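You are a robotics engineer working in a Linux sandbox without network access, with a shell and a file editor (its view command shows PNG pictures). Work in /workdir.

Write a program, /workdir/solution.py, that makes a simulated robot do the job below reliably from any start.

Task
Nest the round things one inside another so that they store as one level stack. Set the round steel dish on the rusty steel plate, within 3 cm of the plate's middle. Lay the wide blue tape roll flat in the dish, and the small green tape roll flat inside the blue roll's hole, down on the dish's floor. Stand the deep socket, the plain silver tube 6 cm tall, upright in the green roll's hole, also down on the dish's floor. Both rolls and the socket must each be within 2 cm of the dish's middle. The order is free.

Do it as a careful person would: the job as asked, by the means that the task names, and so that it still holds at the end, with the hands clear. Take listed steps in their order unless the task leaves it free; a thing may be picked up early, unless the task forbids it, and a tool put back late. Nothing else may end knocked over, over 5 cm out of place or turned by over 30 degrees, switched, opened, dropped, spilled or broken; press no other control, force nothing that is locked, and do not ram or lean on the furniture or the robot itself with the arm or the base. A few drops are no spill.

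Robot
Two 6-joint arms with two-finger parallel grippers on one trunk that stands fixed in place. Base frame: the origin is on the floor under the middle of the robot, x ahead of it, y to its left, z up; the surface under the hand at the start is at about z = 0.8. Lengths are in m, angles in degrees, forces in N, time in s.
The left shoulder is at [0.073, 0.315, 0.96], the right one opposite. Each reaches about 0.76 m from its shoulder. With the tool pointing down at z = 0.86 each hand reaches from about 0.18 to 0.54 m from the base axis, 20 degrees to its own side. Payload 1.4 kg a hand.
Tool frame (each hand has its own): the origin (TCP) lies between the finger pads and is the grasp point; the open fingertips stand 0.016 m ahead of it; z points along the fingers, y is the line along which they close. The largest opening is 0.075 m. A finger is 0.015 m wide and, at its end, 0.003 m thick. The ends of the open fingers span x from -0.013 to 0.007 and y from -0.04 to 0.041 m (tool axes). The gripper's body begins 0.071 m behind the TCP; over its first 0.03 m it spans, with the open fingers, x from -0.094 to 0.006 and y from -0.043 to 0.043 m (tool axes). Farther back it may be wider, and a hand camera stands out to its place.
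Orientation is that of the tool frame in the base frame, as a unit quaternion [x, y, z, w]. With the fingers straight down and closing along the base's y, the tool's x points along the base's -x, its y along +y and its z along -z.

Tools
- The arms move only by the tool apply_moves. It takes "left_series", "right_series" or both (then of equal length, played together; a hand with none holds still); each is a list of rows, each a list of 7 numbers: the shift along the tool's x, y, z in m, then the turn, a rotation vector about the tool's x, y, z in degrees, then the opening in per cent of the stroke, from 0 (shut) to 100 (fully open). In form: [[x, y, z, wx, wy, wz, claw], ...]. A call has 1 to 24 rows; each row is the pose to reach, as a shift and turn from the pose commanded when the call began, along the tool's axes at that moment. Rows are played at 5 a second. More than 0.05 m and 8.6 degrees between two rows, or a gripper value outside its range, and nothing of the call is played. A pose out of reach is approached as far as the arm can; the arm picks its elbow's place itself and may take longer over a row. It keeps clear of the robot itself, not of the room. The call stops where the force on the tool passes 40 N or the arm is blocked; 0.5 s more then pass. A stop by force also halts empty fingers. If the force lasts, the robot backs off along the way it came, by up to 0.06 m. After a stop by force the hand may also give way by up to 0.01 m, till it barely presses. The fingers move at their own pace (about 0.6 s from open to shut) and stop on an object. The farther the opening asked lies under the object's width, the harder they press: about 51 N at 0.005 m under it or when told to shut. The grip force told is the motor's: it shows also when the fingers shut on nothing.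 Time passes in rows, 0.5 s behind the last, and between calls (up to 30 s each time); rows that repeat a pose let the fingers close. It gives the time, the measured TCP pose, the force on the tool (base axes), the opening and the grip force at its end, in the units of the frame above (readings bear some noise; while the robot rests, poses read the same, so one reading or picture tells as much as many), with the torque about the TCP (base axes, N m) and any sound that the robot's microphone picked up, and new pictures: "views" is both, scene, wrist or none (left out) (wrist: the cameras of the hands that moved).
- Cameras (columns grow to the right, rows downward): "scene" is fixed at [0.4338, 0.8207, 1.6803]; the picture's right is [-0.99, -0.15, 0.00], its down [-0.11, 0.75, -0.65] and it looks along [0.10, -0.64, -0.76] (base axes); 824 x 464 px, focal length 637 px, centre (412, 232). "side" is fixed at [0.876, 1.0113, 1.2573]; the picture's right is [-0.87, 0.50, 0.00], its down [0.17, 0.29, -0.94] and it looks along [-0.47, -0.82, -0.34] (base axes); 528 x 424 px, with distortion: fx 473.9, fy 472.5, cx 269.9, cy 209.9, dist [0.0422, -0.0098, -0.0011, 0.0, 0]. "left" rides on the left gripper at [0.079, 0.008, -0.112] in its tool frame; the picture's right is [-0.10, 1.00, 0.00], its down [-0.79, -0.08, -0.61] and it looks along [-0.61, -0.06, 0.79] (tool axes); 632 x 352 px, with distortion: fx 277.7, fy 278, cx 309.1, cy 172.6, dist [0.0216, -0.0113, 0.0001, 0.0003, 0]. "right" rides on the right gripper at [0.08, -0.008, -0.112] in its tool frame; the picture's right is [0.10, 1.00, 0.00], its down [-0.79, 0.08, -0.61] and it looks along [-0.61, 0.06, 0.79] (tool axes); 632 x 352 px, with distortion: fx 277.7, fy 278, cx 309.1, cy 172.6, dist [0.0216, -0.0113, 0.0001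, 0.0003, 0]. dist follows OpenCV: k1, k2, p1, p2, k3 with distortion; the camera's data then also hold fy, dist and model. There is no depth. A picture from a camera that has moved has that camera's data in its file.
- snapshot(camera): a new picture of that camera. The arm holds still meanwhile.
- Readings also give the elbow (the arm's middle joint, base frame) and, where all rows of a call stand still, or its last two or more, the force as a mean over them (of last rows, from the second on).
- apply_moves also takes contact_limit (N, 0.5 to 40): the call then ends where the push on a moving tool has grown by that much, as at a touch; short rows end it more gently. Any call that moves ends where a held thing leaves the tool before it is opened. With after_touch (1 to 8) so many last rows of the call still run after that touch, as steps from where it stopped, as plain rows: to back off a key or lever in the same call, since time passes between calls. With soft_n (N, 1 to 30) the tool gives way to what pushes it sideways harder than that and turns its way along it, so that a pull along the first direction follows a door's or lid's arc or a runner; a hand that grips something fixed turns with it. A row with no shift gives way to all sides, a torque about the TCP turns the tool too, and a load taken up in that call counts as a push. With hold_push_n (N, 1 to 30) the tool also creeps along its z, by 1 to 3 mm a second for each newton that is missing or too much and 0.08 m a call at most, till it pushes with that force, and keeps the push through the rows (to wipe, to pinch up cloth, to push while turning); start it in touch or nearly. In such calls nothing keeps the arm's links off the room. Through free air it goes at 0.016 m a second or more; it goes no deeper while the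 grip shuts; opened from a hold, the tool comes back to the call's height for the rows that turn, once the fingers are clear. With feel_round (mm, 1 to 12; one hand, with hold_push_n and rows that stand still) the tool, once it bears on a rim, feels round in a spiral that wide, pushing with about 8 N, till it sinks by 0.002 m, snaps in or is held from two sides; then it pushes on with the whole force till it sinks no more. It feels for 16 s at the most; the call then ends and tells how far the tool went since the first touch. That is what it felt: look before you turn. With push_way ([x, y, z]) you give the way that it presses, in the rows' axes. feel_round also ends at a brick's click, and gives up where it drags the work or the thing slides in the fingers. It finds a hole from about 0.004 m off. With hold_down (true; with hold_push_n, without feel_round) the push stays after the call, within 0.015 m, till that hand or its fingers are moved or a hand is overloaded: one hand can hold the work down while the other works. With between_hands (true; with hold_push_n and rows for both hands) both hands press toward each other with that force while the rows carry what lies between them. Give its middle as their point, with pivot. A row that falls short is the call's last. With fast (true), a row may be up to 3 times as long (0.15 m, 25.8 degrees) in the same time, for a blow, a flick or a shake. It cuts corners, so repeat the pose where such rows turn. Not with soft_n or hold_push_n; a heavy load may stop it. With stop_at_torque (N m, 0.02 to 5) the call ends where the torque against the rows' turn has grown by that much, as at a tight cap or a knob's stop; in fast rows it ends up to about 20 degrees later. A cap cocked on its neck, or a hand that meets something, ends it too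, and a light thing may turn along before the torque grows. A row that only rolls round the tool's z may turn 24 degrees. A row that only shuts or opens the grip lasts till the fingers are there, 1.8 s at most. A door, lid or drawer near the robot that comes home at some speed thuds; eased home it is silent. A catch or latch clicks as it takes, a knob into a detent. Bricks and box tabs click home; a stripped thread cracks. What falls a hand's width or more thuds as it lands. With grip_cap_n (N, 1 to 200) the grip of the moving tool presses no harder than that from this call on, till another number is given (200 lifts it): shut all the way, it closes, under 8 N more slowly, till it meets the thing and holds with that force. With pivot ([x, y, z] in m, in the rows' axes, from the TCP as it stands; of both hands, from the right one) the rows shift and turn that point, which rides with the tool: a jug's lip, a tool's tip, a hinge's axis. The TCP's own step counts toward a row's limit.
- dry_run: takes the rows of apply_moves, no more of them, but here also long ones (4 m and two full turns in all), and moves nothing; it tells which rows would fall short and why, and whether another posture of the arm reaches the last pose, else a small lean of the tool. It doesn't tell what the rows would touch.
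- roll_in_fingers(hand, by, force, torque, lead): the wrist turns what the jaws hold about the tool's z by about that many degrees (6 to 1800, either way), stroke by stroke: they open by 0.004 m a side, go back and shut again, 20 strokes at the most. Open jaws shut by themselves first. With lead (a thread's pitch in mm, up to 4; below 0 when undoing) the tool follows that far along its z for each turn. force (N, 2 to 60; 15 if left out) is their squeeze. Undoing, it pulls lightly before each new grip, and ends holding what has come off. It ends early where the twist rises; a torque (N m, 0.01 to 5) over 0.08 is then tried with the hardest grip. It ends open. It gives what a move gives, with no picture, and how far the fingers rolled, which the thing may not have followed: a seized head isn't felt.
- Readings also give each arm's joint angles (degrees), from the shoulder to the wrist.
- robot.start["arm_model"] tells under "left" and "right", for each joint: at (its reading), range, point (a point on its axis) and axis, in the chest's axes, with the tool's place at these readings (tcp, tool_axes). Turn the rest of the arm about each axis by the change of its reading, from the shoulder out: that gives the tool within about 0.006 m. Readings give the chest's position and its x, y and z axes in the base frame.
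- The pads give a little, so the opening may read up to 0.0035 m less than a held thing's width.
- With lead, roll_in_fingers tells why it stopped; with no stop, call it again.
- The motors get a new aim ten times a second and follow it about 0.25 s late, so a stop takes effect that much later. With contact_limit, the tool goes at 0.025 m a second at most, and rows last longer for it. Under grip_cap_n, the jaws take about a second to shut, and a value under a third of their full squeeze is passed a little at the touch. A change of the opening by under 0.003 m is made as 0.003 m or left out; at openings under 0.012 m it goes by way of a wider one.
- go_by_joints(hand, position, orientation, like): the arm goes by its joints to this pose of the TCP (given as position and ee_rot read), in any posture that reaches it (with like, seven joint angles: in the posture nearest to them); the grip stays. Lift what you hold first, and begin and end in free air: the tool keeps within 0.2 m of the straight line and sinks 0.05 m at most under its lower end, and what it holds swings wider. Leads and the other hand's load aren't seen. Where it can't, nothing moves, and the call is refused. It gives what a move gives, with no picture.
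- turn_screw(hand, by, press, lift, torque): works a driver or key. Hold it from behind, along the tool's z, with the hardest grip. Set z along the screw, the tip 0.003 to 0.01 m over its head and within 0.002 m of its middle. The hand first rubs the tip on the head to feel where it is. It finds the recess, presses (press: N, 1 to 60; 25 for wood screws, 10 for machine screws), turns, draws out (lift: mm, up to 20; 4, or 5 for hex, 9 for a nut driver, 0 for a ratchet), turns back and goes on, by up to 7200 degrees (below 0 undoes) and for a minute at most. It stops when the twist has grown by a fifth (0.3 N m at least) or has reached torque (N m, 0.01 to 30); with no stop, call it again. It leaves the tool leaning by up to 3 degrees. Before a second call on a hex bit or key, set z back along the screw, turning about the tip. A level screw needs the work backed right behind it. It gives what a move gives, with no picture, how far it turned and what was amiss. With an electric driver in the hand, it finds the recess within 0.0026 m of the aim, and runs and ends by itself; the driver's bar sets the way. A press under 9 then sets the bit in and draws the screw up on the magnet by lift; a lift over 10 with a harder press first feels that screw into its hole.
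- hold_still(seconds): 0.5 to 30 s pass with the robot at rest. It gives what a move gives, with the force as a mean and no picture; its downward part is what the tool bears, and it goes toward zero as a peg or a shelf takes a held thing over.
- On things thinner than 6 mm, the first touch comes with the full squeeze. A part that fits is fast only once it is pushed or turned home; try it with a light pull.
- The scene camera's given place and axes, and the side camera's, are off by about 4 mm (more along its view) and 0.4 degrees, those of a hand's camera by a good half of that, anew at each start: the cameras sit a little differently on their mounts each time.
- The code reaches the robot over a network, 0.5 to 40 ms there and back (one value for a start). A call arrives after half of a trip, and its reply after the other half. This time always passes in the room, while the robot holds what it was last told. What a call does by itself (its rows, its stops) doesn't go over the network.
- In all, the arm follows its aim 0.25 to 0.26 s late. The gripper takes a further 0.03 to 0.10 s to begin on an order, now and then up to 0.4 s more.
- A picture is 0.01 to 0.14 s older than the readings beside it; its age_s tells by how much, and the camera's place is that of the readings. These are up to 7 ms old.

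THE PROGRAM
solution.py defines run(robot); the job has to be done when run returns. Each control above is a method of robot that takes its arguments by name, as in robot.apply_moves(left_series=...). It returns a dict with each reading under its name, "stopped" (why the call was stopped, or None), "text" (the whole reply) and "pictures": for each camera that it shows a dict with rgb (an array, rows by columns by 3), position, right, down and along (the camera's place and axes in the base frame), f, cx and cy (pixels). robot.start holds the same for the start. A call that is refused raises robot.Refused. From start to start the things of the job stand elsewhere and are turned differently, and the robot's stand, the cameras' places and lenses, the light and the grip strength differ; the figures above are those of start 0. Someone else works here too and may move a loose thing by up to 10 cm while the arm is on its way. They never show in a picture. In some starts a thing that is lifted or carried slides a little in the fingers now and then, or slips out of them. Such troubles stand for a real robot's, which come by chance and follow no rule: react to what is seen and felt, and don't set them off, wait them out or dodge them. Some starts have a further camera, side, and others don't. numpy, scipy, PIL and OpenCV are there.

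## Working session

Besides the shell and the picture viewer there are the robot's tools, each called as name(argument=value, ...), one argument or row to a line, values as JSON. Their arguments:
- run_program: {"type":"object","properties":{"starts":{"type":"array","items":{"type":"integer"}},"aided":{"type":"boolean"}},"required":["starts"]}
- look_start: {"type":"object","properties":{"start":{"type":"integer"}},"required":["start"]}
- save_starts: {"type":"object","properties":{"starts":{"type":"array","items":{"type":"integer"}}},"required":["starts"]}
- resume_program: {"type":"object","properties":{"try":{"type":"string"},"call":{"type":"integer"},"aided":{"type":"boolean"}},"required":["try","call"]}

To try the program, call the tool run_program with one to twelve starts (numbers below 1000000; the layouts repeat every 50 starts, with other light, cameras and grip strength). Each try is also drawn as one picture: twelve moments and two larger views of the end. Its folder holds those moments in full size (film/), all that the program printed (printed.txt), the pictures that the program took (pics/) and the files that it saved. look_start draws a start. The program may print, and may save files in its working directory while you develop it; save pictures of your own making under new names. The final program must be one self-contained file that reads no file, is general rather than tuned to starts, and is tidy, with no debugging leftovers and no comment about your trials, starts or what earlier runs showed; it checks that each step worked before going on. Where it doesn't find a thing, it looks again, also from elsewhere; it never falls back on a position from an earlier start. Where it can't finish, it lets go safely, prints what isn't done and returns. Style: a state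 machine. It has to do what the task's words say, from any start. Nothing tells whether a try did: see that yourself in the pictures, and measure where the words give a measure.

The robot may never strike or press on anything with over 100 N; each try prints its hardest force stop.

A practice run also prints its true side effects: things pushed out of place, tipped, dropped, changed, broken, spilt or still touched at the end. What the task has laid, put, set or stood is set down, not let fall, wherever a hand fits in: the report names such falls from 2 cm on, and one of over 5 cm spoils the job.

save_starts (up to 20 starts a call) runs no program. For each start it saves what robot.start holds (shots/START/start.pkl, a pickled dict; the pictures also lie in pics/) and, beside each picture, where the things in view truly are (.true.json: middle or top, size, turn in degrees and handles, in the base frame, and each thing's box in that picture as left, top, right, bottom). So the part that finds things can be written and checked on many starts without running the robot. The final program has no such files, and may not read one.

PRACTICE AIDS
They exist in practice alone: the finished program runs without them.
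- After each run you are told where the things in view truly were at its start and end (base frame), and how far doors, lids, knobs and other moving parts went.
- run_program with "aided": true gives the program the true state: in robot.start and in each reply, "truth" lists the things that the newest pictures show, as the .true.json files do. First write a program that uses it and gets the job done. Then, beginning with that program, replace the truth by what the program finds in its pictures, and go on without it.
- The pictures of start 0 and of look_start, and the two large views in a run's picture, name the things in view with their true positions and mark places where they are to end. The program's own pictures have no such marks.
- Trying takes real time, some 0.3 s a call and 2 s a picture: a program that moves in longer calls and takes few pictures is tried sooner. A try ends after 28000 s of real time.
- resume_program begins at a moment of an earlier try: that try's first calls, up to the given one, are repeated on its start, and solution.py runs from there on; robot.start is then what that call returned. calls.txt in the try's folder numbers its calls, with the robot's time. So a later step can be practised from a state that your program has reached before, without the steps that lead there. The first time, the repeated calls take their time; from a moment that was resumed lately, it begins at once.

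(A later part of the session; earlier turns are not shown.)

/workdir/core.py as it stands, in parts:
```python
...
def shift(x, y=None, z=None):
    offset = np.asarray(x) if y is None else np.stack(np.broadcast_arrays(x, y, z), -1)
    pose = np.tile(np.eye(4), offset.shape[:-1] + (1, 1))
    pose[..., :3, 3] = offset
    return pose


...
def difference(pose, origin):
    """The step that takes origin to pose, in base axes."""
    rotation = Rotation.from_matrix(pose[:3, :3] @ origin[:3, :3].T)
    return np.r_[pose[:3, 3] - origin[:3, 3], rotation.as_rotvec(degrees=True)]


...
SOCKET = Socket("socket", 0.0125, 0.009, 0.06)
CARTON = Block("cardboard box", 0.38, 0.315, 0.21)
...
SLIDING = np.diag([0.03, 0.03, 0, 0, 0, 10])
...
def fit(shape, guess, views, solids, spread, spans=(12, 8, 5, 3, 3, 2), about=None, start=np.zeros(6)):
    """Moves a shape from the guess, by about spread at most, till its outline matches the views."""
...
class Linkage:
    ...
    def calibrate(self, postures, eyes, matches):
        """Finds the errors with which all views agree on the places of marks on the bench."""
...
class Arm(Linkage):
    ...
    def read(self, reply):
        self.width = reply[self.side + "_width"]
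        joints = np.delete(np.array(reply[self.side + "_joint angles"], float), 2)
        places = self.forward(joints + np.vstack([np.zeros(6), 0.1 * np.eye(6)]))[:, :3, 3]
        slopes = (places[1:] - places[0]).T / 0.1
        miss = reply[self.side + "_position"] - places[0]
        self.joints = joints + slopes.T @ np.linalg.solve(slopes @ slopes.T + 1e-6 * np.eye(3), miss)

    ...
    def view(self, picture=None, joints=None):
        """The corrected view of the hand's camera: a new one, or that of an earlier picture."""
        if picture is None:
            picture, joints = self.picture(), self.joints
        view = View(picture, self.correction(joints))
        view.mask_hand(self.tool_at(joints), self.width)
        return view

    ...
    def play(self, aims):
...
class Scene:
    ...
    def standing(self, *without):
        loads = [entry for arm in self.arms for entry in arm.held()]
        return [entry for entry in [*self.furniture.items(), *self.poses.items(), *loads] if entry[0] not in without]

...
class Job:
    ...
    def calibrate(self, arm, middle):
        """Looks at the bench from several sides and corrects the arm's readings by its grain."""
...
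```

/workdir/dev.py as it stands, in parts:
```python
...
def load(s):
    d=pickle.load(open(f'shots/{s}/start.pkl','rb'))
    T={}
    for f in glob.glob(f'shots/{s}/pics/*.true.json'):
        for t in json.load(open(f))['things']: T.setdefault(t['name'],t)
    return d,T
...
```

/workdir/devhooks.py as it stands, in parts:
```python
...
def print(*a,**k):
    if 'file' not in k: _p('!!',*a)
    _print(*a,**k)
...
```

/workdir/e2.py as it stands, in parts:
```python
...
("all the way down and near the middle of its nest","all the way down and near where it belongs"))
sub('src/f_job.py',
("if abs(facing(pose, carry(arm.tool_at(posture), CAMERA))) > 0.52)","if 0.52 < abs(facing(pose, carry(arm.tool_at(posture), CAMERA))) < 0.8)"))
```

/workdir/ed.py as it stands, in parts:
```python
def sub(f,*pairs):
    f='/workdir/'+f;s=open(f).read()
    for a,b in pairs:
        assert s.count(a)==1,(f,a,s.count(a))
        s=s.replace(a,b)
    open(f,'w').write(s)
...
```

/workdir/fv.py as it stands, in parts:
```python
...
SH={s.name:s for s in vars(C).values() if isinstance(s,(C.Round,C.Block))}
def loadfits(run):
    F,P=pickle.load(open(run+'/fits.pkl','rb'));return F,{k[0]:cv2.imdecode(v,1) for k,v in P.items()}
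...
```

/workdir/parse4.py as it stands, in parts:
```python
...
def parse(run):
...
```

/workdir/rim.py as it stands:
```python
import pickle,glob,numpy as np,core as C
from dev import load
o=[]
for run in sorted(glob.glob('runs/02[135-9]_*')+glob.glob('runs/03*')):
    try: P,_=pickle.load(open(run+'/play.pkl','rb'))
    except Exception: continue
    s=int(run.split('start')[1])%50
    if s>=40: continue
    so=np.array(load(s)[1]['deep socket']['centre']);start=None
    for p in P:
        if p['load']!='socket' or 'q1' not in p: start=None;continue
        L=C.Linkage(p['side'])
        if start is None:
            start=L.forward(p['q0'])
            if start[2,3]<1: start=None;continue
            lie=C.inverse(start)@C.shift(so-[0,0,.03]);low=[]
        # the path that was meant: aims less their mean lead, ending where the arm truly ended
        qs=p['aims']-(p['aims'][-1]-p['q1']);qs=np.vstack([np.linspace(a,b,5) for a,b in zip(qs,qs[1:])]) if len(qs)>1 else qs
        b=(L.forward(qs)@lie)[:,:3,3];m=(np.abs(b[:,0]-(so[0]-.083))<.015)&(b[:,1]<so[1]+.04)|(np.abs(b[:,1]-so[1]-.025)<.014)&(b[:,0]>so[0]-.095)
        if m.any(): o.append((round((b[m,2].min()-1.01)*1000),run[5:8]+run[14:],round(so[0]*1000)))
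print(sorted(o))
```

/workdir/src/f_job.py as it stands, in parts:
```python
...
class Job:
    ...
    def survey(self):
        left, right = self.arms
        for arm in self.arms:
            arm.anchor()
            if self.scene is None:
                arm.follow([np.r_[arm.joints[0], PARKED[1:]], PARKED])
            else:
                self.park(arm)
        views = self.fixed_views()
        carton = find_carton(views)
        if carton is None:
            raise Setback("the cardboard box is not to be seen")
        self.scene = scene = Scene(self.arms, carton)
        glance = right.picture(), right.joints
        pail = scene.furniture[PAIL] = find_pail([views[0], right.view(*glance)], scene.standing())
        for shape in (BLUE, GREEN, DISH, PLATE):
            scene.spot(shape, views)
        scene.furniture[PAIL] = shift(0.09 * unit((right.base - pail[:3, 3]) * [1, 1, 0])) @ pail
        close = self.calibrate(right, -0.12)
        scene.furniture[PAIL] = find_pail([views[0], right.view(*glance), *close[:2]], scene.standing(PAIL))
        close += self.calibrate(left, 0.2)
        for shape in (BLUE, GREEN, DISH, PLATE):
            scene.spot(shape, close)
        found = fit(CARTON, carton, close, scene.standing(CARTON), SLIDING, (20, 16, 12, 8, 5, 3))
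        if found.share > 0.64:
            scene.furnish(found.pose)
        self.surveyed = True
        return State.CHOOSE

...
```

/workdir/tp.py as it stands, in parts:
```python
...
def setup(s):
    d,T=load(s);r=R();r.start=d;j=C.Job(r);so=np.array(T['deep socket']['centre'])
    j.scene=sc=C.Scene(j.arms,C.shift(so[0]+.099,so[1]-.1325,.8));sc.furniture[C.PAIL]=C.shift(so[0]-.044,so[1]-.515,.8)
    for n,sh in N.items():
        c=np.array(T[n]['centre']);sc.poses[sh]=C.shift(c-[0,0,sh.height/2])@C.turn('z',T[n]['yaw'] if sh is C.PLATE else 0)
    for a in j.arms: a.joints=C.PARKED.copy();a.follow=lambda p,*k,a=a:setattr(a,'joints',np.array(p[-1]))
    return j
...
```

View /workdir/v/a.png

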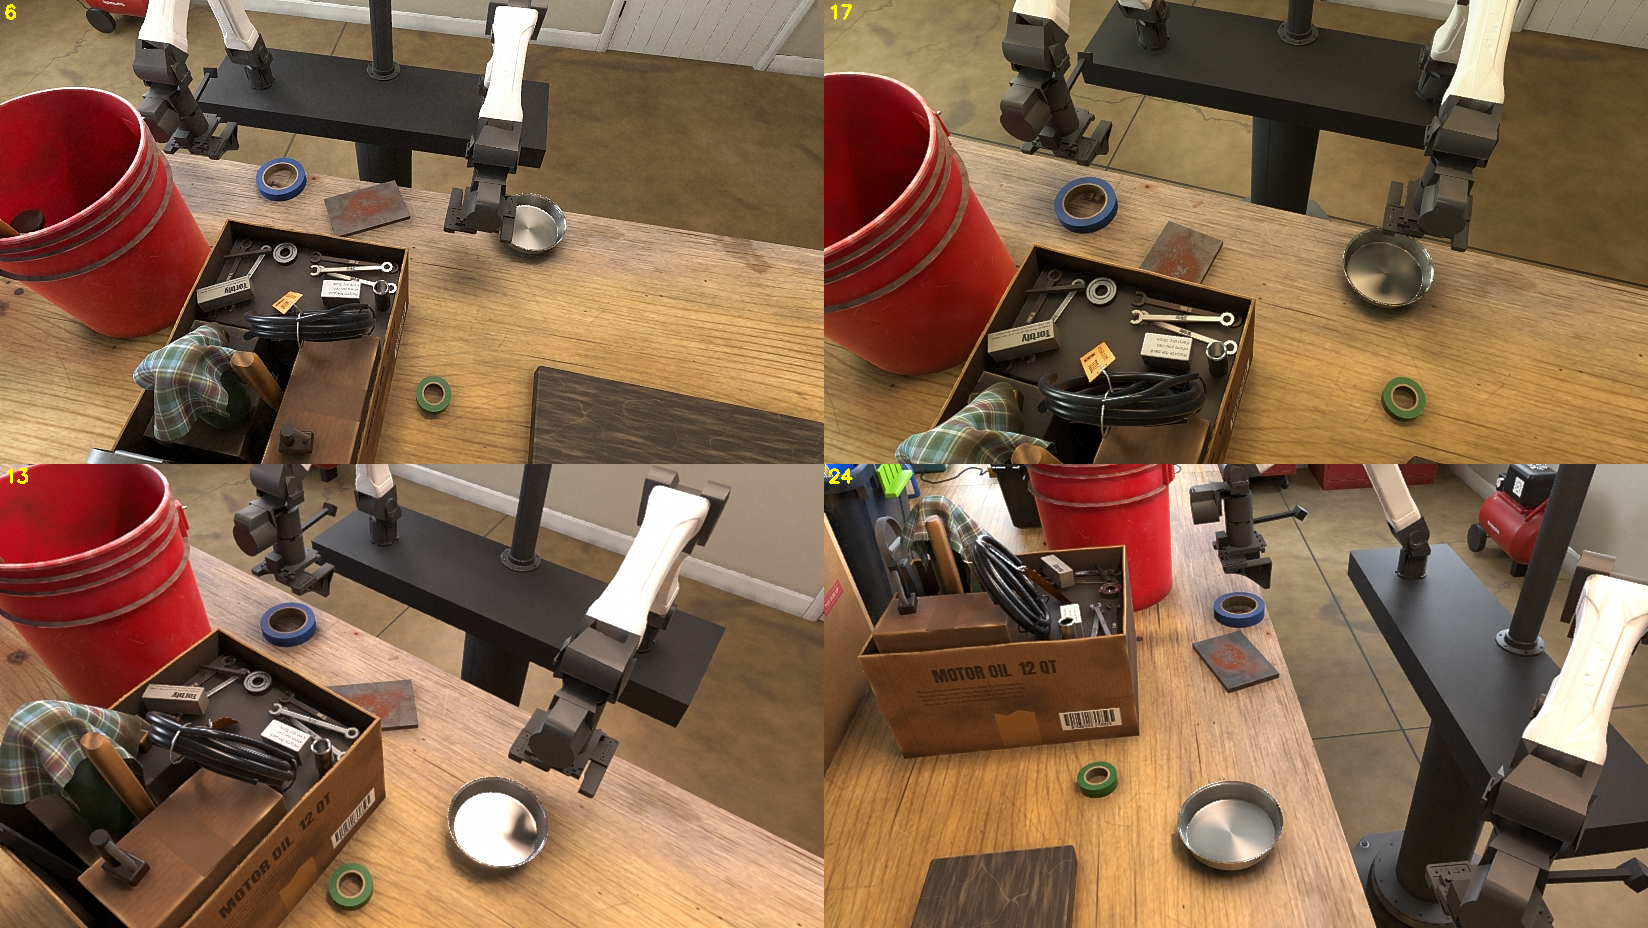

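```bash
cd /workdir && cat > cg.py <<'EOF'
"""carton refit on logged surveys"""
import sys,re
from tp import *
from fv import loadfits,SH
from core import *
np.set_printoptions(precision=1)
def survey(run):
    s=int(run.split('start')[1]);_,CAL=pickle.load(open(run+'/play.pkl','rb'));F,P=loadfits(run);L=open(run+'/log.txt').readlines()
    last=int([x for x in L if 'furniture' in x][0][1:].split()[0]);first=int([x for x in L if '== SURVEY' in x][-1][1:].split()[0])
    j=setup(s%50);ids=set();V=[]
    for arm in j.arms[::-1]:
        cal=[c for c in CAL if c[0]==arm.side and first+7<c[1]<=last and not (c[1] in ids or ids.add(c[1]))]
        def visit(postures,count):
            for c in cal:
                arm.joints,arm.width=c[2],c[3];yield arm.view(dict(c[4],rgb=P[c[1]]),c[2])
        j.visit=visit;j.take_up=lambda a:None;V+=j.calibrate(arm,0)
    return j,V
if __name__=='__main__':
  for run in sorted(r for g in sys.argv[1].split(',') for r in glob.glob('runs/'+g+'*')):
    j,V=survey(run);true=j.scene.furniture[CARTON];o=[]
    for dx,dy in ((0,0),(0,.021),(0,-.021),(.021,0),(-.021,0),(0,.04),(.04,0)):
        f=fit(CARTON,shift(dx,dy,0)@true,V,j.scene.standing(CARTON,SOCKET),SLIDING,(20,16,12,8,5,3));o.append('%s s%.2f'%((difference(f.pose,true)[[0,1,5]]*[1000,1000,1]).round().astype(int),f.share))
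    print(run[5:],*o,flush=True)
EOF
timeout 550 python3 cg.py 025_start156,025_start16
```

```text
025_start156 [2 3 0] s0.71 [2 3 0] s0.71 [2 3 0] s0.70 [2 3 0] s0.70 [2 2 0] s0.70 [ 2 44  0] s0.54 [2 3 0] s0.70
025_start162 [ 6 -1  0] s0.78 [ 6 21  0] s0.61 [ 6 -1  0] s0.77 [ 6 -1  0] s0.78 [ 6 -1  0] s0.78 [ 6 27  1] s0.60 [ 6 -1  0] s0.78
025_start164 [4 1 1] s0.78 [4 1 1] s0.79 [4 1 1] s0.79 [4 1 1] s0.78 [4 1 1] s0.79 [ 4 11  1] s0.59 [4 1 1] s0.78
025_start165 [ 2 -2  0] s0.82 [ 2 11  0] s0.71 [ 2 -2  0] s0.83 [ 2 -2  0] s0.82 [ 2 -2  0] s0.82 [ 2 42  0] s0.61 [ 2 -2  0] s0.82
025_start167 [1 3 0] s0.87 [1 3 0] s0.87 [1 3 0] s0.87 [1 3 0] s0.87 [1 2 0] s0.88 [1 3 0] s0.87 [1 3 0] s0.87
025_start169 [ 2 -4  0] s0.80 [ 3 13  1] s0.73 [ 2 -4  0] s0.80 [ 2 -4  0] s0.80 [ 2 -4  0] s0.83 [ 3 13  1] s0.73 [ 2 -4  0] s0.80
```

```bash
cd /workdir && cat > /tmp/e.py <<'EOF'
from ed import *
sub('src/f_job.py',('''        found = fit(CARTON, carton, close, scene.standing(CARTON), SLIDING, (20, 16, 12, 8, 5, 3))
''','''        found = max((fit(CARTON, guess, close, scene.standing(CARTON), SLIDING, (20, 16, 12, 8, 5, 3))
                     for guess in shift(0, [0, -0.02, 0.02], 0) @ carton), key=lambda entry: entry.share)
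'''),
('self.calibrate(right, -0.12)','self.calibrate(right, -0.12 + 0.08 * self.setbacks)'),
('self.calibrate(left, 0.2)','self.calibrate(left, 0.2 + 0.08 * self.setbacks)'))
EOF
PYTHONPATH=. python3 /tmp/e.py; ./build.sh devhooks.py
for f in runs/0[12]*/log.txt; do awk -v f=$(dirname $f | cut -c6-) '/==/{st=$5" "$6;n0=$1} /STOP.*left the tool/{print f,st,n0,$1; k=6} k>0&&/MOVED/{print "      ",$0} {k--}' $f; done | cut -c1-150
```

```text
012_start25 PLACE steel [42 [43
013_start0 GRASP socket [191 [201
014_start9 GRASP socket [172 [185
016_start52 PLACE steel [54 [55
016_start52 GRASP socket [181 [191
016_start69 PLACE socket [198 [199
017_start53 GRASP blue [105 [116
017_start72 GRASP blue [122 [128
017_start72 GRASP socket [162 [168
017_start81 GRASP socket [167 [178
019_start107 GRASP socket [147 [157
019_start60 GRASP socket [171 [180
019_start60 GRASP socket [190 [196
022_start72 SURVEY  [0 [53
023_start0 GRASP socket [167 [174
023_start130 GRASP green [178 [191
023_start72 GRASP socket [144 [151
023_start72 GRASP socket [187 [193
025_start155 GRASP blue [128 [134
025_start155 GRASP blue [141 [147
025_start165 GRASP socket [149 [158
025_start180 GRASP socket [129 [137
```

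run_program(
  starts=[217,206,200,216,224,213,181,183,185,187,189,202],
  aided=true,
)

```text
start 217: the program ran to its end; ended at 396 s after 205 calls; force stops 0; side effects: none; picture: runs/026_start217/film.png
truly, at the start (base frame, m): steel parts dish middle [0.48, 0.269, 0.821], turned -28.0 degrees; steel plate middle [0.566, -0.082, 0.806], turned 171.0 degrees; masking tape middle [0.482, -0.282, 0.812], turned -77.0 degrees; insulating tape middle [0.687, 0.325, 0.809], turned 156.0 degrees; deep socket middle [0.768, 0.065, 0.994], turned -90.0 degrees; drift punch middle [0.725, -0.178, 0.976], turned -70.0 degrees; red pail middle [0.724, -0.45, 0.98], turned -90.0 degrees; ball bearing race middle [0.71, -0.118, 0.97], turned -90.0 degrees; rusty 11 mm combination wrench middle [0.768, -0.195, 0.968], turned -2.0 degrees; 9 mm combination wrench middle [0.763, -0.165, 0.968], turned -10.0 degrees; pail handle middle [0.678, -0.581, 1.023], turned to -0.0 degrees (shut 0.0, open 237.0); rusty 11 mm combination wrench middle [0.703, 0.002, 0.968], turned -88.0 degrees; spark plug box middle [0.807, -0.179, 0.986], turned -60.0 degrees; steel case lid middle [0.767, -0.068, 0.961], turned to -0.0 degrees (shut 0.0, open 100.0); 3/8 in combination wrench middle [0.72, 0.001, 0.975], turned -76.0 degrees
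truly, at the end (base frame, m): steel parts dish middle [0.562, -0.088, 0.833], turned -88.0 degrees; steel plate middle [0.566, -0.082, 0.806], turned 171.0 degrees; masking tape middle [0.563, -0.09, 0.838], turned -52.0 degrees; insulating tape middle [0.565, -0.092, 0.835], turned 110.0 degrees; deep socket middle [0.567, -0.091, 0.856], turned -99.0 degrees
truly, parts that move: pail handle turns from 0 (shut) to 237 (open) degrees: -0 at the start, -0 to -0 on the way, -0 at the end; steel case lid turns from 0 (shut) to 100 (open) degrees: -0 at the start, -0 to -0 on the way, -0 at the end
All four things are nested on the plate.

start 206: the program ran to its end; ended at 380 s after 194 calls; force stops 0; side effects: none; picture: runs/026_start206/film.png
truly, at the start (base frame, m): steel parts dish middle [0.36, 0.412, 0.821], turned 0.0 degrees; steel plate middle [0.371, 0.053, 0.806], turned -60.0 degrees; masking tape middle [0.33, -0.161, 0.812], turned -3.0 degrees; insulating tape middle [0.75, 0.268, 0.809], turned 63.0 degrees; deep socket middle [0.668, 0.165, 0.994], turned -90.0 degrees; rusty 11 mm combination wrench middle [0.603, 0.102, 0.968], turned -88.0 degrees; 3/8 in combination wrench middle [0.62, 0.101, 0.975], turned -76.0 degrees; 10 mm combination wrench middle [0.635, 0.111, 0.968], turned -94.0 degrees; red pail middle [0.624, -0.35, 0.98], turned -90.0 degrees; rivet tin middle [0.67, 0.1, 0.982], turned -82.0 degrees; pail handle middle [0.578, -0.481, 1.023], turned to -0.0 degrees (shut 0.0, open 237.0); steel case lid middle [0.667, 0.032, 0.961], turned to -0.0 degrees (shut 0.0, open 100.0); ball bearing race middle [0.61, -0.018, 0.97], turned -90.0 degrees; drift punch middle [0.625, -0.078, 0.976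], turned -70.0 degrees; rusty 11 mm combination wrench middle [0.668, -0.095, 0.968], turned -2.0 degrees; perforated steel strip middle [0.702, -0.391, 1.027], turned -92.0 degrees
truly, at the end (base frame, m): steel parts dish middle [0.374, 0.05, 0.833], turned -50.0 degrees; steel plate middle [0.371, 0.053, 0.806], turned -60.0 degrees; masking tape middle [0.372, 0.053, 0.838], turned 26.0 degrees; insulating tape middle [0.375, 0.05, 0.835], turned 25.0 degrees; deep socket middle [0.375, 0.048, 0.856], turned -107.0 degrees; pail handle middle [0.578, -0.481, 1.023], turned to -0.0 degrees (shut 0.0, open 237.0); red pail middle [0.624, -0.35, 0.98], turned -90.0 degrees; perforated steel strip middle [0.702, -0.391, 1.027], turned -92.0 degrees
truly, parts that move: pail handle turns from 0 (shut) to 237 (open) degrees: -0 at the start, -0 to -0 on the way, -0 at the end; steel case lid turns from 0 (shut) to 100 (open) degrees: -0 at the start, -0 to -0 on the way, -0 at the end
All four things are nested on the plate.

start 200: the program ran to its end; ended at 418 s after 214 calls; force stops 0; side effects: none; picture: runs/026_start200/film.png
truly, at the start (base frame, m): steel parts dish middle [0.593, 0.346, 0.821], turned -159.0 degrees; steel plate middle [0.568, -0.032, 0.806], turned 57.0 degrees; masking tape middle [0.469, -0.299, 0.812], turned -59.0 degrees; insulating tape middle [0.755, 0.196, 0.809], turned -165.0 degrees; deep socket middle [0.768, 0.065, 0.994], turned -90.0 degrees; drift punch middle [0.725, -0.178, 0.976], turned -70.0 degrees; red pail middle [0.724, -0.45, 0.98], turned -90.0 degrees; ball bearing race middle [0.71, -0.118, 0.97], turned -90.0 degrees; rusty 11 mm combination wrench middle [0.768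, -0.195, 0.968], turned -2.0 degrees; 9 mm combination wrench middle [0.763, -0.165, 0.968], turned -10.0 degrees; pail handle middle [0.678, -0.581, 1.023], turned to -0.0 degrees (shut 0.0, open 237.0); steel tool case middle [0.767, -0.068, 0.881], turned -90.0 degrees; spark plug box middle [0.807, -0.179, 0.986], turned -60.0 degrees; rusty 11 mm combination wrench middle [0.703, 0.002, 0.968], turned -88.0 degrees; steel case lid middle [0.767, -0.068, 0.961], turned to -0.0 degrees (shut 0.0, open 100.0)
truly, at the end (base frame, m): steel parts dish middle [0.567, -0.036, 0.833], turned 151.0 degrees; steel plate middle [0.568, -0.032, 0.806], turned 57.0 degrees; masking tape middle [0.567, -0.038, 0.838], turned -54.0 degrees; insulating tape middle [0.567, -0.035, 0.835], turned 171.0 degrees; deep socket middle [0.566, -0.034, 0.856], turned -88.0 degrees
truly, parts that move: pail handle turns from 0 (shut) to 237 (open) degrees: -0 at the start, -0 to -0 on the way, -0 at the end; steel case lid turns from 0 (shut) to 100 (open) degrees: -0 at the start, -0 to -0 on the way, -0 at the end
All four things are nested on the plate.

start 216: the program ran to its end; ended at 370 s after 195 calls; force stops 0; side effects: none; picture: runs/026_start216/film.png
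truly, at the start (base frame, m): steel parts dish middle [0.543, 0.251, 0.821], turned 88.0 degrees; steel plate middle [0.486, 0.014, 0.806], turned 44.0 degrees; masking tape middle [0.473, -0.287, 0.812], turned 106.0 degrees; insulating tape middle [0.727, 0.231, 0.809], turned -82.0 degrees; deep socket middle [0.768, 0.065, 0.994], turned -90.0 degrees; drift punch middle [0.725, -0.178, 0.976], turned -70.0 degrees; red pail middle [0.724, -0.45, 0.98], turned -90.0 degrees; bit brace middle [0.758, -0.415, 0.963], turned 32.0 degrees; ball bearing race middle [0.71, -0.118, 0.97], turned -90.0 degrees; rusty 11 mm combination wrench middle [0.768, -0.195, 0.968], turned -2.0 degrees; 9 mm combination wrench middle [0.763, -0.165, 0.968], turned -10.0 degrees; pail handle middle [0.678, -0.581, 1.023], turned to -0.0 degrees (shut 0.0, open 237.0); rusty 11 mm combination wrench middle [0.703, 0.002, 0.968], turned -88.0 degrees; screw jack middle [0.765, -0.528, 0.921], turned -90.0 degrees; steel tool case middle [0.767, -0.068, 0.881], turned -90.0 degrees; spark plug box middle [0.807, -0.179, 0.986], turned -60.0 degrees
truly, at the end (base frame, m): steel parts dish middle [0.486, 0.012, 0.833], turned 61.0 degrees; steel plate middle [0.486, 0.014, 0.806], turned 44.0 degrees; masking tape middle [0.484, 0.014, 0.838], turned 149.0 degrees; insulating tape middle [0.487, 0.011, 0.835], turned -108.0 degrees; deep socket middle [0.488, 0.014, 0.856], turned -80.0 degrees
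truly, parts that move: pail handle turns from 0 (shut) to 237 (open) degrees: -0 at the start, -0 to -0 on the way, -0 at the end; steel case lid turns from 0 (shut) to 100 (open) degrees: -0 at the start, -0 to -0 on the way, -0 at the end
All four things are nested on the plate.

start 224: the program ran to its end; ended at 450 s after 230 calls; force stops 0; side effects: none; picture: runs/026_start224/film.png
truly, at the start (base frame, m): steel parts dish middle [0.553, 0.333, 0.821], turned 110.0 degrees; steel plate middle [0.488, -0.1, 0.806], turned 108.0 degrees; masking tape middle [0.453, -0.279, 0.812], turned 101.0 degrees; insulating tape middle [0.747, 0.195, 0.809], turned -14.0 degrees; deep socket middle [0.768, 0.065, 0.994], turned -90.0 degrees; drift punch middle [0.725, -0.178, 0.976], turned -70.0 degrees; red pail middle [0.724, -0.45, 0.98], turned -90.0 degrees; ball bearing race middle [0.71, -0.118, 0.97], turned -90.0 degrees; rusty 11 mm combination wrench middle [0.768, -0.195, 0.968], turned -2.0 degrees; 9 mm combination wrench middle [0.763, -0.165, 0.968], turned -10.0 degrees; pail handle middle [0.678, -0.581, 1.023], turned to -0.0 degrees (shut 0.0, open 237.0); rusty 11 mm combination wrench middle [0.703, 0.002, 0.968], turned -88.0 degrees; spark plug box middle [0.807, -0.179, 0.986], turned -60.0 degrees; steel case lid middle [0.767, -0.068, 0.961], turned to -0.0 degrees (shut 0.0, open 100.0); 3/8 in combination wrench middle [0.72, 0.001, 0.975], turned -76.0 degrees
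truly, at the end (base frame, m): steel parts dish middle [0.491, -0.1, 0.833], turned 45.0 degrees; steel plate middle [0.488, -0.1, 0.806], turned 108.0 degrees; masking tape middle [0.492, -0.099, 0.838], turned 125.0 degrees; insulating tape middle [0.495, -0.102, 0.835], turned -45.0 degrees; deep socket middle [0.491, -0.102, 0.856], turned -87.0 degrees
truly, parts that move: pail handle turns from 0 (shut) to 237 (open) degrees: -0 at the start, -0 to -0 on the way, -0 at the end; steel case lid turns from 0 (shut) to 100 (open) degrees: -0 at the start, -0 to -0 on the way, -0 at the end
grasp: the left arm stopped: stopped in row 6 (left hand): the held thing left the tool; the commanded pose is now the measured one
All four things are nested on the plate.

start 213: the program ran to its end; ended at 374 s after 205 calls; force stops 0; side effects: none; picture: runs/026_start213/film.png
truly, at the start (base frame, m): steel parts dish middle [0.533, 0.265, 0.821], turned -108.0 degrees; steel plate middle [0.449, -0.046, 0.806], turned 132.0 degrees; masking tape middle [0.372, -0.317, 0.812], turned 66.0 degrees; insulating tape middle [0.729, 0.14, 0.809], turned 82.0 degrees; deep socket middle [0.668, 0.065, 0.994], turned -90.0 degrees; drift punch middle [0.625, -0.178, 0.976], turned -70.0 degrees; red pail middle [0.624, -0.45, 0.98], turned -90.0 degrees; ball bearing race middle [0.61, -0.118, 0.97], turned -90.0 degrees; rusty 11 mm combination wrench middle [0.603, 0.002, 0.968], turned -88.0 degrees; 3/8 in combination wrench middle [0.62, 0.001, 0.975], turned -76.0 degrees; 10 mm combination wrench middle [0.635, 0.011, 0.968], turned -94.0 degrees; rusty 11 mm combination wrench middle [0.668, -0.195, 0.968], turned -2.0 degrees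; 9 mm combination wrench middle [0.663, -0.165, 0.968], turned -10.0 degrees; pail handle middle [0.578, -0.581, 1.023], turned to -0.0 degrees (shut 0.0, open 237.0); rivet tin middle [0.67, 0.0, 0.982], turned -82.0 degrees; screw jack middle [0.665, -0.528, 0.921], turned -90.0 degrees
truly, at the end (base frame, m): steel parts dish middle [0.451, -0.051, 0.833], turned -137.0 degrees; steel plate middle [0.449, -0.046, 0.806], turned 132.0 degrees; masking tape middle [0.451, -0.048, 0.838], turned 104.0 degrees; insulating tape middle [0.453, -0.054, 0.835], turned 44.0 degrees; deep socket middle [0.454, -0.056, 0.856], turned -113.0 degrees; pail handle middle [0.578, -0.581, 1.023], turned to -0.0 degrees (shut 0.0, open 237.0); red pail middle [0.624, -0.45, 0.98], turned -90.0 degrees; screw jack middle [0.665, -0.528, 0.921], turned -90.0 degrees; drift punch middle [0.625, -0.178, 0.976], turned -70.0 degrees
truly, parts that move: pail handle turns from 0 (shut) to 237 (open) degrees: -0 at the start, -0 to -0 on the way, -0 at the end; steel case lid turns from 0 (shut) to 100 (open) degrees: -0 at the start, -0 to -0 on the way, -0 at the end
All four things are nested on the plate.

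start 181: the program ran to its end; ended at 341 s after 190 calls; force stops 0; side effects: none; picture: runs/026_start181/film.png
truly, at the start (base frame, m): steel parts dish middle [0.447, 0.164, 0.821], turned -177.0 degrees; steel plate middle [0.4, -0.012, 0.806], turned 177.0 degrees; masking tape middle [0.411, -0.166, 0.812], turned 117.0 degrees; insulating tape middle [0.768, 0.29, 0.809], turned 79.0 degrees; deep socket middle [0.718, 0.115, 0.994], turned -90.0 degrees; red pail middle [0.674, -0.4, 0.98], turned -90.0 degrees; bit brace middle [0.708, -0.365, 0.963], turned 32.0 degrees; drift punch middle [0.675, -0.128, 0.976], turned -70.0 degrees; hand auger middle [0.675, -0.417, 0.825], turned -89.0 degrees; pail handle middle [0.628, -0.531, 1.023], turned to -0.0 degrees (shut 0.0, open 237.0); ball bearing race middle [0.66, -0.068, 0.97], turned -90.0 degrees; screw jack middle [0.715, -0.478, 0.921], turned -90.0 degrees; rusty 11 mm combination wrench middle [0.653, 0.052, 0.968], turned -88.0 degrees; rusty 11 mm combination wrench middle [0.718, -0.145, 0.968], turned -2.0 degrees; 9 mm combination wrench middle [0.713, -0.115, 0.968], turned -10.0 degrees; 3/8 in combination wrench middle [0.67, 0.051, 0.975], turned -76.0 degrees
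truly, at the end (base frame, m): steel parts dish middle [0.401, -0.016, 0.833], turned 148.0 degrees; steel plate middle [0.4, -0.012, 0.806], turned 177.0 degrees; masking tape middle [0.402, -0.019, 0.838], turned 137.0 degrees; insulating tape middle [0.4, -0.015, 0.835], turned 37.0 degrees; deep socket middle [0.4, -0.017, 0.856], turned -113.0 degrees; pail handle middle [0.628, -0.531, 1.023], turned to -0.0 degrees (shut 0.0, open 237.0); red pail middle [0.674, -0.4, 0.98], turned -90.0 degrees; bit brace middle [0.708, -0.365, 0.963], turned 32.0 degrees
truly, parts that move: pail handle turns from 0 (shut) to 237 (open) degrees: -0 at the start, -0 to -0 on the way, -0 at the end; steel case lid turns from 0 (shut) to 100 (open) degrees: -0 at the start, -0 to -0 on the way, -0 at the end
All four things are nested on the plate.

start 183: the program ran to its end; ended at 410 s after 226 calls; force stops 0; side effects: none; picture: runs/026_start183/film.png
truly, at the start (base frame, m): steel parts dish middle [0.522, 0.361, 0.821], turned 137.0 degrees; steel plate middle [0.413, 0.019, 0.806], turned -175.0 degrees; masking tape middle [0.525, -0.202, 0.812], turned 101.0 degrees; insulating tape middle [0.743, 0.252, 0.809], turned -12.0 degrees; deep socket middle [0.718, 0.065, 0.994], turned -90.0 degrees; drift punch middle [0.675, -0.178, 0.976], turned -70.0 degrees; red pail middle [0.674, -0.45, 0.98], turned -90.0 degrees; ball bearing race middle [0.66, -0.118, 0.97], turned -90.0 degrees; rusty 11 mm combination wrench middle [0.718, -0.195, 0.968], turned -2.0 degrees; 9 mm combination wrench middle [0.713, -0.165, 0.968], turned -10.0 degrees; spark plug box middle [0.757, -0.179, 0.986], turned -60.0 degrees; steel case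 lid middle [0.717, -0.068, 0.961], turned to -0.0 degrees (shut 0.0, open 100.0); rusty 11 mm combination wrench middle [0.653, 0.002, 0.968], turned -88.0 degrees; 3/8 in combination wrench middle [0.67, 0.001, 0.975], turned -76.0 degrees; perforated steel strip middle [0.752, -0.491, 1.027], turned -92.0 degrees; 10 mm combination wrench middle [0.685, 0.011, 0.968], turned -94.0 degrees
truly, at the end (base frame, m): steel parts dish middle [0.412, 0.016, 0.833], turned 101.0 degrees; steel plate middle [0.413, 0.019, 0.806], turned -175.0 degrees; masking tape middle [0.41, 0.02, 0.838], turned 136.0 degrees; insulating tape middle [0.413, 0.016, 0.835], turned -46.0 degrees; deep socket middle [0.414, 0.017, 0.856], turned -107.0 degrees; red pail middle [0.674, -0.45, 0.98], turned -90.0 degrees
truly, parts that move: steel case lid turns from 0 (shut) to 100 (open) degrees: -0 at the start, -0 to -0 on the way, -0 at the end; pail handle turns from 0 (shut) to 237 (open) degrees: -0 at the start, -0 to -0 on the way, -0 at the end
grasp: the left arm stopped: stopped in row 6 (left hand): the held thing left the tool; the commanded pose is now the measured one
All four things are nested on the plate.

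start 185: the program ran to its end; ended at 369 s after 201 calls; force stops 0; side effects: none; picture: runs/026_start185/film.png
truly, at the start (base frame, m): steel parts dish middle [0.48, 0.32, 0.821], turned -152.0 degrees; steel plate middle [0.377, -0.007, 0.806], turned 163.0 degrees; masking tape middle [0.442, -0.167, 0.812], turned -89.0 degrees; insulating tape middle [0.645, 0.222, 0.809], turned -134.0 degrees; deep socket middle [0.618, 0.115, 0.994], turned -90.0 degrees; drift punch middle [0.575, -0.128, 0.976], turned -70.0 degrees; ball bearing race middle [0.56, -0.068, 0.97], turned -90.0 degrees; rusty 11 mm combination wrench middle [0.618, -0.145, 0.968], turned -2.0 degrees; red pail middle [0.574, -0.4, 0.98], turned -90.0 degrees; 9 mm combination wrench middle [0.613, -0.115, 0.968], turned -10.0 degrees; spark plug box middle [0.657, -0.129, 0.986], turned -60.0 degrees; steel case lid middle [0.617, -0.018, 0.961], turned to -0.0 degrees (shut 0.0, open 100.0); rusty 11 mm combination wrench middle [0.553, 0.052, 0.968], turned -88.0 degrees; 3/8 in combination wrench middle [0.57, 0.051, 0.975], turned -76.0 degrees; 10 mm combination wrench middle [0.585, 0.061, 0.968], turned -94.0 degrees; orange lot tag middle [0.663, -0.021, 1.015], its own corners [[0.672, 0.017, 1.067], [0.625, -0.039, 0.966], [0.654, -0.06, 0.964], [0.703, -0.001, 1.063]], 72% lying open
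truly, at the end (base frame, m): steel parts dish middle [0.376, -0.01, 0.833], turned 168.0 degrees; steel plate middle [0.377, -0.007, 0.806], turned 163.0 degrees; masking tape middle [0.374, -0.007, 0.838], turned -69.0 degrees; insulating tape middle [0.376, -0.011, 0.835], turned -179.0 degrees; deep socket middle [0.376, -0.013, 0.856], turned -113.0 degrees; red pail middle [0.574, -0.4, 0.98], turned -90.0 degrees; perforated steel strip middle [0.652, -0.441, 1.027], turned -92.0 degrees; drift punch middle [0.575, -0.128, 0.976], turned -70.0 degrees; flat file middle [0.684, -0.366, 0.998], turned -92.0 degrees; rusty 11 mm combination wrench middle [0.618, -0.145, 0.968], turned -2.0 degrees
truly, parts that move: steel case lid turns from 0 (shut) to 100 (open) degrees: -0 at the start, -0 to -0 on the way, -0 at the end; pail handle turns from 0 (shut) to 237 (open) degrees: -0 at the start, -0 to -0 on the way, -0 at the end
All four things are nested on the plate.

start 187: the program ran to its end; ended at 352 s after 193 calls; force stops 0; side effects: none; picture: runs/026_start187/film.png
truly, at the start (base frame, m): steel parts dish middle [0.515, 0.238, 0.821], turned 80.0 degrees; steel plate middle [0.435, 0.022, 0.806], turned -19.0 degrees; masking tape middle [0.337, -0.195, 0.812], turned 164.0 degrees; insulating tape middle [0.719, 0.179, 0.809], turned 40.0 degrees; deep socket middle [0.668, 0.065, 0.994], turned -90.0 degrees; drift punch middle [0.625, -0.178, 0.976], turned -70.0 degrees; red pail middle [0.624, -0.45, 0.98], turned -90.0 degrees; ball bearing race middle [0.61, -0.118, 0.97], turned -90.0 degrees; rusty 11 mm combination wrench middle [0.603, 0.002, 0.968], turned -88.0 degrees; 3/8 in combination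 wrench middle [0.62, 0.001, 0.975], turned -76.0 degrees; 10 mm combination wrench middle [0.635, 0.011, 0.968], turned -94.0 degrees; rusty 11 mm combination wrench middle [0.668, -0.195, 0.968], turned -2.0 degrees; 9 mm combination wrench middle [0.663, -0.165, 0.968], turned -10.0 degrees; rivet tin middle [0.67, 0.0, 0.982], turned -82.0 degrees; pail handle middle [0.578, -0.581, 1.023], turned to -0.0 degrees (shut 0.0, open 237.0); steel tool case middle [0.667, -0.068, 0.881], turned -90.0 degrees
truly, at the end (base frame, m): steel parts dish middle [0.434, 0.019, 0.833], turned 45.0 degrees; steel plate middle [0.435, 0.022, 0.806], turned -19.0 degrees; masking tape middle [0.432, 0.023, 0.838], turned -166.0 degrees; insulating tape middle [0.434, 0.019, 0.835], turned 13.0 degrees; deep socket middle [0.434, 0.019, 0.856], turned -104.0 degrees; pail handle middle [0.578, -0.581, 1.023], turned to -0.0 degrees (shut 0.0, open 237.0); red pail middle [0.624, -0.45, 0.98], turned -90.0 degrees; drift punch middle [0.625, -0.178, 0.976], turned -70.0 degrees
truly, parts that move: pail handle turns from 0 (shut) to 237 (open) degrees: -0 at the start, -0 to -0 on the way, -0 at the end; steel case lid turns from 0 (shut) to 100 (open) degrees: -0 at the start, -0 to -0 on the way, -0 at the end
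All four things are nested on the plate.

start 189: the program ran to its end; ended at 371 s after 199 calls; force stops 0; side effects: none; picture: runs/026_start189/film.png
truly, at the start (base frame, m): steel parts dish middle [0.475, 0.322, 0.821], turned -22.0 degrees; steel plate middle [0.443, 0.073, 0.806], turned 119.0 degrees; masking tape middle [0.39, -0.11, 0.812], turned -91.0 degrees; insulating tape middle [0.7, 0.332, 0.809], turned 28.0 degrees; deep socket middle [0.668, 0.115, 0.994], turned -90.0 degrees; red pail middle [0.624, -0.4, 0.98], turned -90.0 degrees; drift punch middle [0.625, -0.128, 0.976], turned -70.0 degrees; pail handle middle [0.578, -0.531, 1.023], turned to -0.0 degrees (shut 0.0, open 237.0); ball bearing race middle [0.61, -0.068, 0.97], turned -90.0 degrees; rusty 11 mm combination wrench middle [0.668, -0.145, 0.968], turned -2.0 degrees; 9 mm combination wrench middle [0.663, -0.115, 0.968], turned -10.0 degrees; perforated steel strip middle [0.702, -0.441, 1.027], turned -92.0 degrees; spark plug box middle [0.707, -0.129, 0.986], turned -60.0 degrees
truly, at the end (base frame, m): steel parts dish middle [0.444, 0.074, 0.833], turned -63.0 degrees; steel plate middle [0.443, 0.073, 0.806], turned 119.0 degrees; masking tape middle [0.445, 0.076, 0.838], turned -82.0 degrees; insulating tape middle [0.445, 0.073, 0.835], turned -17.0 degrees; deep socket middle [0.444, 0.071, 0.856], turned -100.0 degrees; pail handle middle [0.578, -0.531, 1.023], turned to -0.0 degrees (shut 0.0, open 237.0); red pail middle [0.624, -0.4, 0.98], turned -90.0 degrees; perforated steel strip middle [0.702, -0.441, 1.027], turned -92.0 degrees
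truly, parts that move: pail handle turns from 0 (shut) to 237 (open) degrees: -0 at the start, -0 to -0 on the way, -0 at the end; steel case lid turns from 0 (shut) to 100 (open) degrees: -0 at the start, -0 to -0 on the way, -0 at the end
All four things are nested on the plate.

start 202: the program ran to its end; ended at 356 s after 191 calls; force stops 0; side effects: none; picture: runs/026_start202/film.png
truly, at the start (base frame, m): steel parts dish middle [0.544, 0.235, 0.821], turned 49.0 degrees; steel plate middle [0.362, -0.054, 0.806], turned -145.0 degrees; masking tape middle [0.42, -0.22, 0.812], turned -90.0 degrees; insulating tape middle [0.752, 0.242, 0.809], turned -57.0 degrees; deep socket middle [0.668, 0.065, 0.994], turned -90.0 degrees; drift punch middle [0.625, -0.178, 0.976], turned -70.0 degrees; red pail middle [0.624, -0.45, 0.98], turned -90.0 degrees; ball bearing race middle [0.61, -0.118, 0.97], turned -90.0 degrees; rusty 11 mm combination wrench middle [0.603, 0.002, 0.968], turned -88.0 degrees; rusty 11 mm combination wrench middle [0.668, -0.195, 0.968], turned -2.0 degrees; 3/8 in combination wrench middle [0.62, 0.001, 0.975], turned -76.0 degrees; 10 mm combination wrench middle [0.635, 0.011, 0.968], turned -94.0 degrees; 9 mm combination wrench middle [0.663, -0.165, 0.968], turned -10.0 degrees; pail handle middle [0.578, -0.581, 1.023], turned to -0.0 degrees (shut 0.0, open 237.0); rivet tin middle [0.67, 0.0, 0.982], turned -82.0 degrees; spark plug box middle [0.707, -0.179, 0.986], turned -60.0 degrees
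truly, at the end (base frame, m): steel parts dish middle [0.36, -0.053, 0.833], turned 11.0 degrees; steel plate middle [0.362, -0.054, 0.806], turned -145.0 degrees; masking tape middle [0.359, -0.051, 0.838], turned -61.0 degrees; insulating tape middle [0.363, -0.055, 0.835], turned -98.0 degrees; deep socket middle [0.362, -0.056, 0.856], turned -113.0 degrees; red pail middle [0.624, -0.45, 0.98], turned -90.0 degrees; pail handle middle [0.578, -0.581, 1.023], turned to -0.0 degrees (shut 0.0, open 237.0); drift punch middle [0.625, -0.178, 0.976], turned -70.0 degrees
truly, parts that move: pail handle turns from 0 (shut) to 237 (open) degrees: -0 at the start, -0 to -0 on the way, -0 at the end; steel case lid turns from 0 (shut) to 100 (open) degrees: -0 at the start, -0 to -0 on the way, -0 at the end
All four things are nested on the plate.
```

```bash
cd /workdir && cat > seq.sh <<'EOF'
#!/bin/bash
for f in runs/$1*/log.txt; do echo -n "$(dirname $f | cut -c6-): "; awk '/== /{s=$5; if(s=="CHOOSE"||s=="SURVEY")next; n=substr($1,2); printf "%s%s%s ", (s=="PLAN"?"|"substr($6,1,2)":":""), (s=="PLAN"?"":substr(s,1,2)), (s=="SEEK"||s=="RECOVER"?n:"")} /MOVED/{printf "<M %s> ",$6} /NOSIDE/{printf "ns "}' $f; echo; done
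EOF
chmod +x seq.sh; ./seq.sh 026; python3 rim.py; grep -h "cal " runs/026*/log.txt | cut -d' ' -f4-7 | sort | uniq -c
```

```text
026_start181: ns |st: GR PL CH |gr: DR <M roll> <M roll> <M roll> |gr: GR PL CH |bl: GR PL CH |so: GR PL CH |so: GR PL CH FI 
026_start183: ns |st: GR PL SE63 PL CH |gr: DR |gr: GR PL CH |bl: GR PL CH |so: GR RE165 CH |so: GR PL CH |so: GR PL CH FI 
026_start185: ns |st: GR PL SE62 PL CH |gr: DR |gr: GR PL CH |bl: GR PL CH |so: GR PL CH |so: GR PL CH FI 
026_start187: ns |st: GR PL CH |gr: DR <M roll> <M roll> <M roll> |gr: GR PL CH |bl: GR PL CH |so: GR PL CH |so: GR PL CH FI 
026_start189: ns |st: GR PL SE62 PL CH |gr: GR PL CH |bl: GR PL CH |so: GR PL CH |so: GR PL CH FI 
026_start200: ns <M roll> |st: GR PL SE61 PL CH |gr: DR <M roll> <M roll> |gr: GR PL CH |bl: GR PL CH |so: GR PL CH |so: GR PL CH FI 
026_start202: |st: GR PL CH |gr: DR <M roll> <M roll> <M roll> |gr: GR PL CH |bl: GR PL CH |so: GR PL CH |so: GR PL CH FI 
026_start206: ns <M roll> |st: GR PL CH |gr: DR <M roll> <M roll> <M roll> |gr: GR PL CH |bl: GR PL CH |so: GR PL CH |so: GR PL CH FI 
026_start213: ns |st: GR PL SE63 PL CH |gr: DR <M roll> <M roll> <M roll> |gr: GR PL CH |bl: GR PL CH |so: GR PL CH |so: GR PL CH FI 
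026_start216: ns |st: GR PL CH |gr: DR <M roll> <M roll> <M roll> |gr: GR PL CH |bl: GR PL CH |so: GR PL CH |so: GR PL CH FI 
026_start217: ns |st: GR PL CH |gr: GR PL CH |bl: GR PL SE125 PL CH |so: GR PL CH |so: GR PL CH FI 
026_start224: ns |st: GR PL SE69 PL CH |gr: DR <M roll> <M roll> <M roll> |gr: GR PL CH |bl: GR PL CH |so: GR RE159 CH |so: GR PL CH |so: GR PL CH FI 
[(-1, '02183', 718), (-1, '025164', 718), (1, '023153', 718), (5, '021118', 718), (5, '023131', 718), (6, '021121', 718), (6, '023130', 668), (7, '023174', 768), (8, '02186', 718), (9, '025167', 768), (10, '023166', 768), (12, '025151', 718), (12, '026183', 718), (13, '025180', 668), (16, '02184', 668), (16, '026181', 718), (16, '026206', 668), (20, '02189', 668), (20, '0235', 718), (20, '025175', 618), (20, '025178', 668), (21, '026213', 668), (22, '0230', 768), (22, '025162', 618), (24, '02179', 668), (25, '025165', 668), (25, '025169', 618), (26, '026187', 668), (28, '02185', 618), (29, '02187', 668), (29, '02325', 618), (29, '02372', 618), (29, '0239', 668), (30, '023152', 668), (31, '025156', 668), (31, '025170', 668), (32, '023107', 668), (32, '026224', 768), (33, '025155', 718), (34, '02182', 668), (39, '026217', 768), (40, '026185', 618), (41, '026200', 768), (44, '026202', 668), (44, '026216', 768), (50, '026189', 668)]
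     12 cal left views 8
      1 cal right views 7
     11 cal right views 8
```

```bash
cd /workdir
python3 -m pyflakes core.py 2>&1 | head; python3 - <<'EOF'
import ast,re,collections
src=open('/workdir/core.py').read();t=ast.parse(src)
names=collections.Counter(re.findall(r'[A-Za-z_]\w*',src))
for n in ast.walk(t):
    if isinstance(n,(ast.FunctionDef,ast.ClassDef)) and names[n.name]<2: print('unused def',n.name)
    if isinstance(n,ast.Name) and isinstance(n.ctx,ast.Store) and names[n.id]<2: print('unused name',n.id,n.lineno)
for f in [n for n in ast.walk(t) if isinstance(n,ast.FunctionDef)]:
    st={x.id for x in ast.walk(f) if isinstance(x,ast.Name) and isinstance(x.ctx,ast.Store)}|{a.arg for a in f.args.args}
    ld={x.id for x in ast.walk(f) if isinstance(x,ast.Name) and isinstance(x.ctx,ast.Load)}
    if st-ld-{'_','self'}: print(f.name,f.lineno,st-ld-{'_','self'})
print([(i+1,len(l)) for i,l in enumerate(src.split('\n')) if len(l)>120])
EOF
grep -h "MOVED socket" runs/0[12]*/log.txt | cut -d']' -f2- | cut -c1-110
```

```text
python3.13: No module named pyflakes
unused def survey
unused def choose
unused def drag
unused def seek
unused def recover
unused def finish
outline 177 {'eye'}
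outline 261 {'eye'}
hides 265 {'eye', 'grow'}
[(270, 121), (550, 126), (910, 125), (915, 121), (1155, 124), (1179, 123), (1446, 122), (1481, 127), (1535, 121), (1738, 122)]
 MOVED socket [379. 126. 872.] [365. 133. 857.] yaw -102.0 -99.0 tilt 64
 MOVED socket [436. 459. 838.] [458. 446. 812.] yaw -104.0 -129.0 tilt 90
 MOVED socket [431. 172. 844.] [421. 154. 812.] yaw -159.0 168.0 tilt 90
 MOVED socket [457. 329. 844.] [473. 351. 812.] yaw -21.0 -30.0 tilt 90
 MOVED socket [547. 351. 843.] [573. 322. 812.] yaw -78.0 89.0 tilt 91
 MOVED socket [341. 199. 837.] [369. 189. 812.] yaw -72.0 -83.0 tilt 90
 MOVED socket [669.  66. 994.] [ 665.   66. 1017.] yaw -88.0 -89.0 tilt 2
 MOVED socket [ 665.   66. 1017.] [664.  66. 994.] yaw -89.0 -90.0 tilt 0
 MOVED socket [664.  67. 995.] [ 662.   68. 1038.] yaw -88.0 -88.0 tilt 2
 MOVED socket [ 662.   68. 1038.] [662.  68. 994.] yaw -88.0 -90.0 tilt 0
 MOVED socket [663.  69. 995.] [ 659.   70. 1019.] yaw -89.0 -89.0 tilt 3
 MOVED socket [ 659.   70. 1019.] [693.  72. 976.] yaw -89.0 -91.0 tilt 91
 MOVED socket [768.  65. 994.] [ 761.   67. 1025.] yaw -90.0 -90.0 tilt 2
 MOVED socket [ 761.   67. 1025.] [801.  72. 976.] yaw -90.0 -91.0 tilt 90
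 MOVED socket [718.  65. 994.] [ 715.   66. 1035.] yaw -89.0 -89.0 tilt 2
 MOVED socket [ 715.   66. 1035.] [714.  67. 994.] yaw -89.0 -89.0 tilt 0
 MOVED socket [714.  67. 994.] [ 711.   68. 1019.] yaw -88.0 -88.0 tilt 2
 MOVED socket [ 711.   68. 1019.] [709.  68. 994.] yaw -88.0 -88.0 tilt 0
 MOVED socket [709.  67. 994.] [ 706.   68. 1040.] yaw -88.0 -88.0 tilt 2
 MOVED socket [ 706.   68. 1040.] [743.  72. 976.] yaw -88.0 -93.0 tilt 91
 MOVED socket [668. 165. 994.] [ 665.  166. 1026.] yaw -90.0 -81.0 tilt 1
 MOVED socket [ 665.  166. 1026.] [665. 166. 994.] yaw -81.0 -81.0 tilt 0
 MOVED socket [665. 165. 994.] [ 662.  165. 1042.] yaw -82.0 -82.0 tilt 2
 MOVED socket [ 662.  165. 1042.] [661. 166. 994.] yaw -82.0 -82.0 tilt 0
 MOVED socket [661. 165. 995.] [ 658.  166. 1038.] yaw -82.0 -82.0 tilt 3
 MOVED socket [ 658.  166. 1038.] [696. 174. 976.] yaw -82.0 -89.0 tilt 91
 MOVED socket [619. 117. 994.] [ 616.  118. 1020.] yaw -81.0 -81.0 tilt 2
 MOVED socket [ 616.  118. 1020.] [615. 118. 994.] yaw -81.0 -81.0 tilt 0
 MOVED socket [611. 118. 994.] [ 609.  119. 1020.] yaw -82.0 -82.0 tilt 2
 MOVED socket [ 609.  119. 1020.] [651. 118. 976.] yaw -82.0 -93.0 tilt 90
 MOVED socket [ 440. -302.  832.] [ 446. -307.  830.] yaw -114.0 -113.0 tilt 0
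 MOVED socket [506. 251. 830.] [496. 212. 812.] yaw -176.0 168.0 tilt 90
 MOVED socket [ 455. -264.  825.] [ 460. -265.  812.] yaw -123.0 -135.0 tilt 90
```

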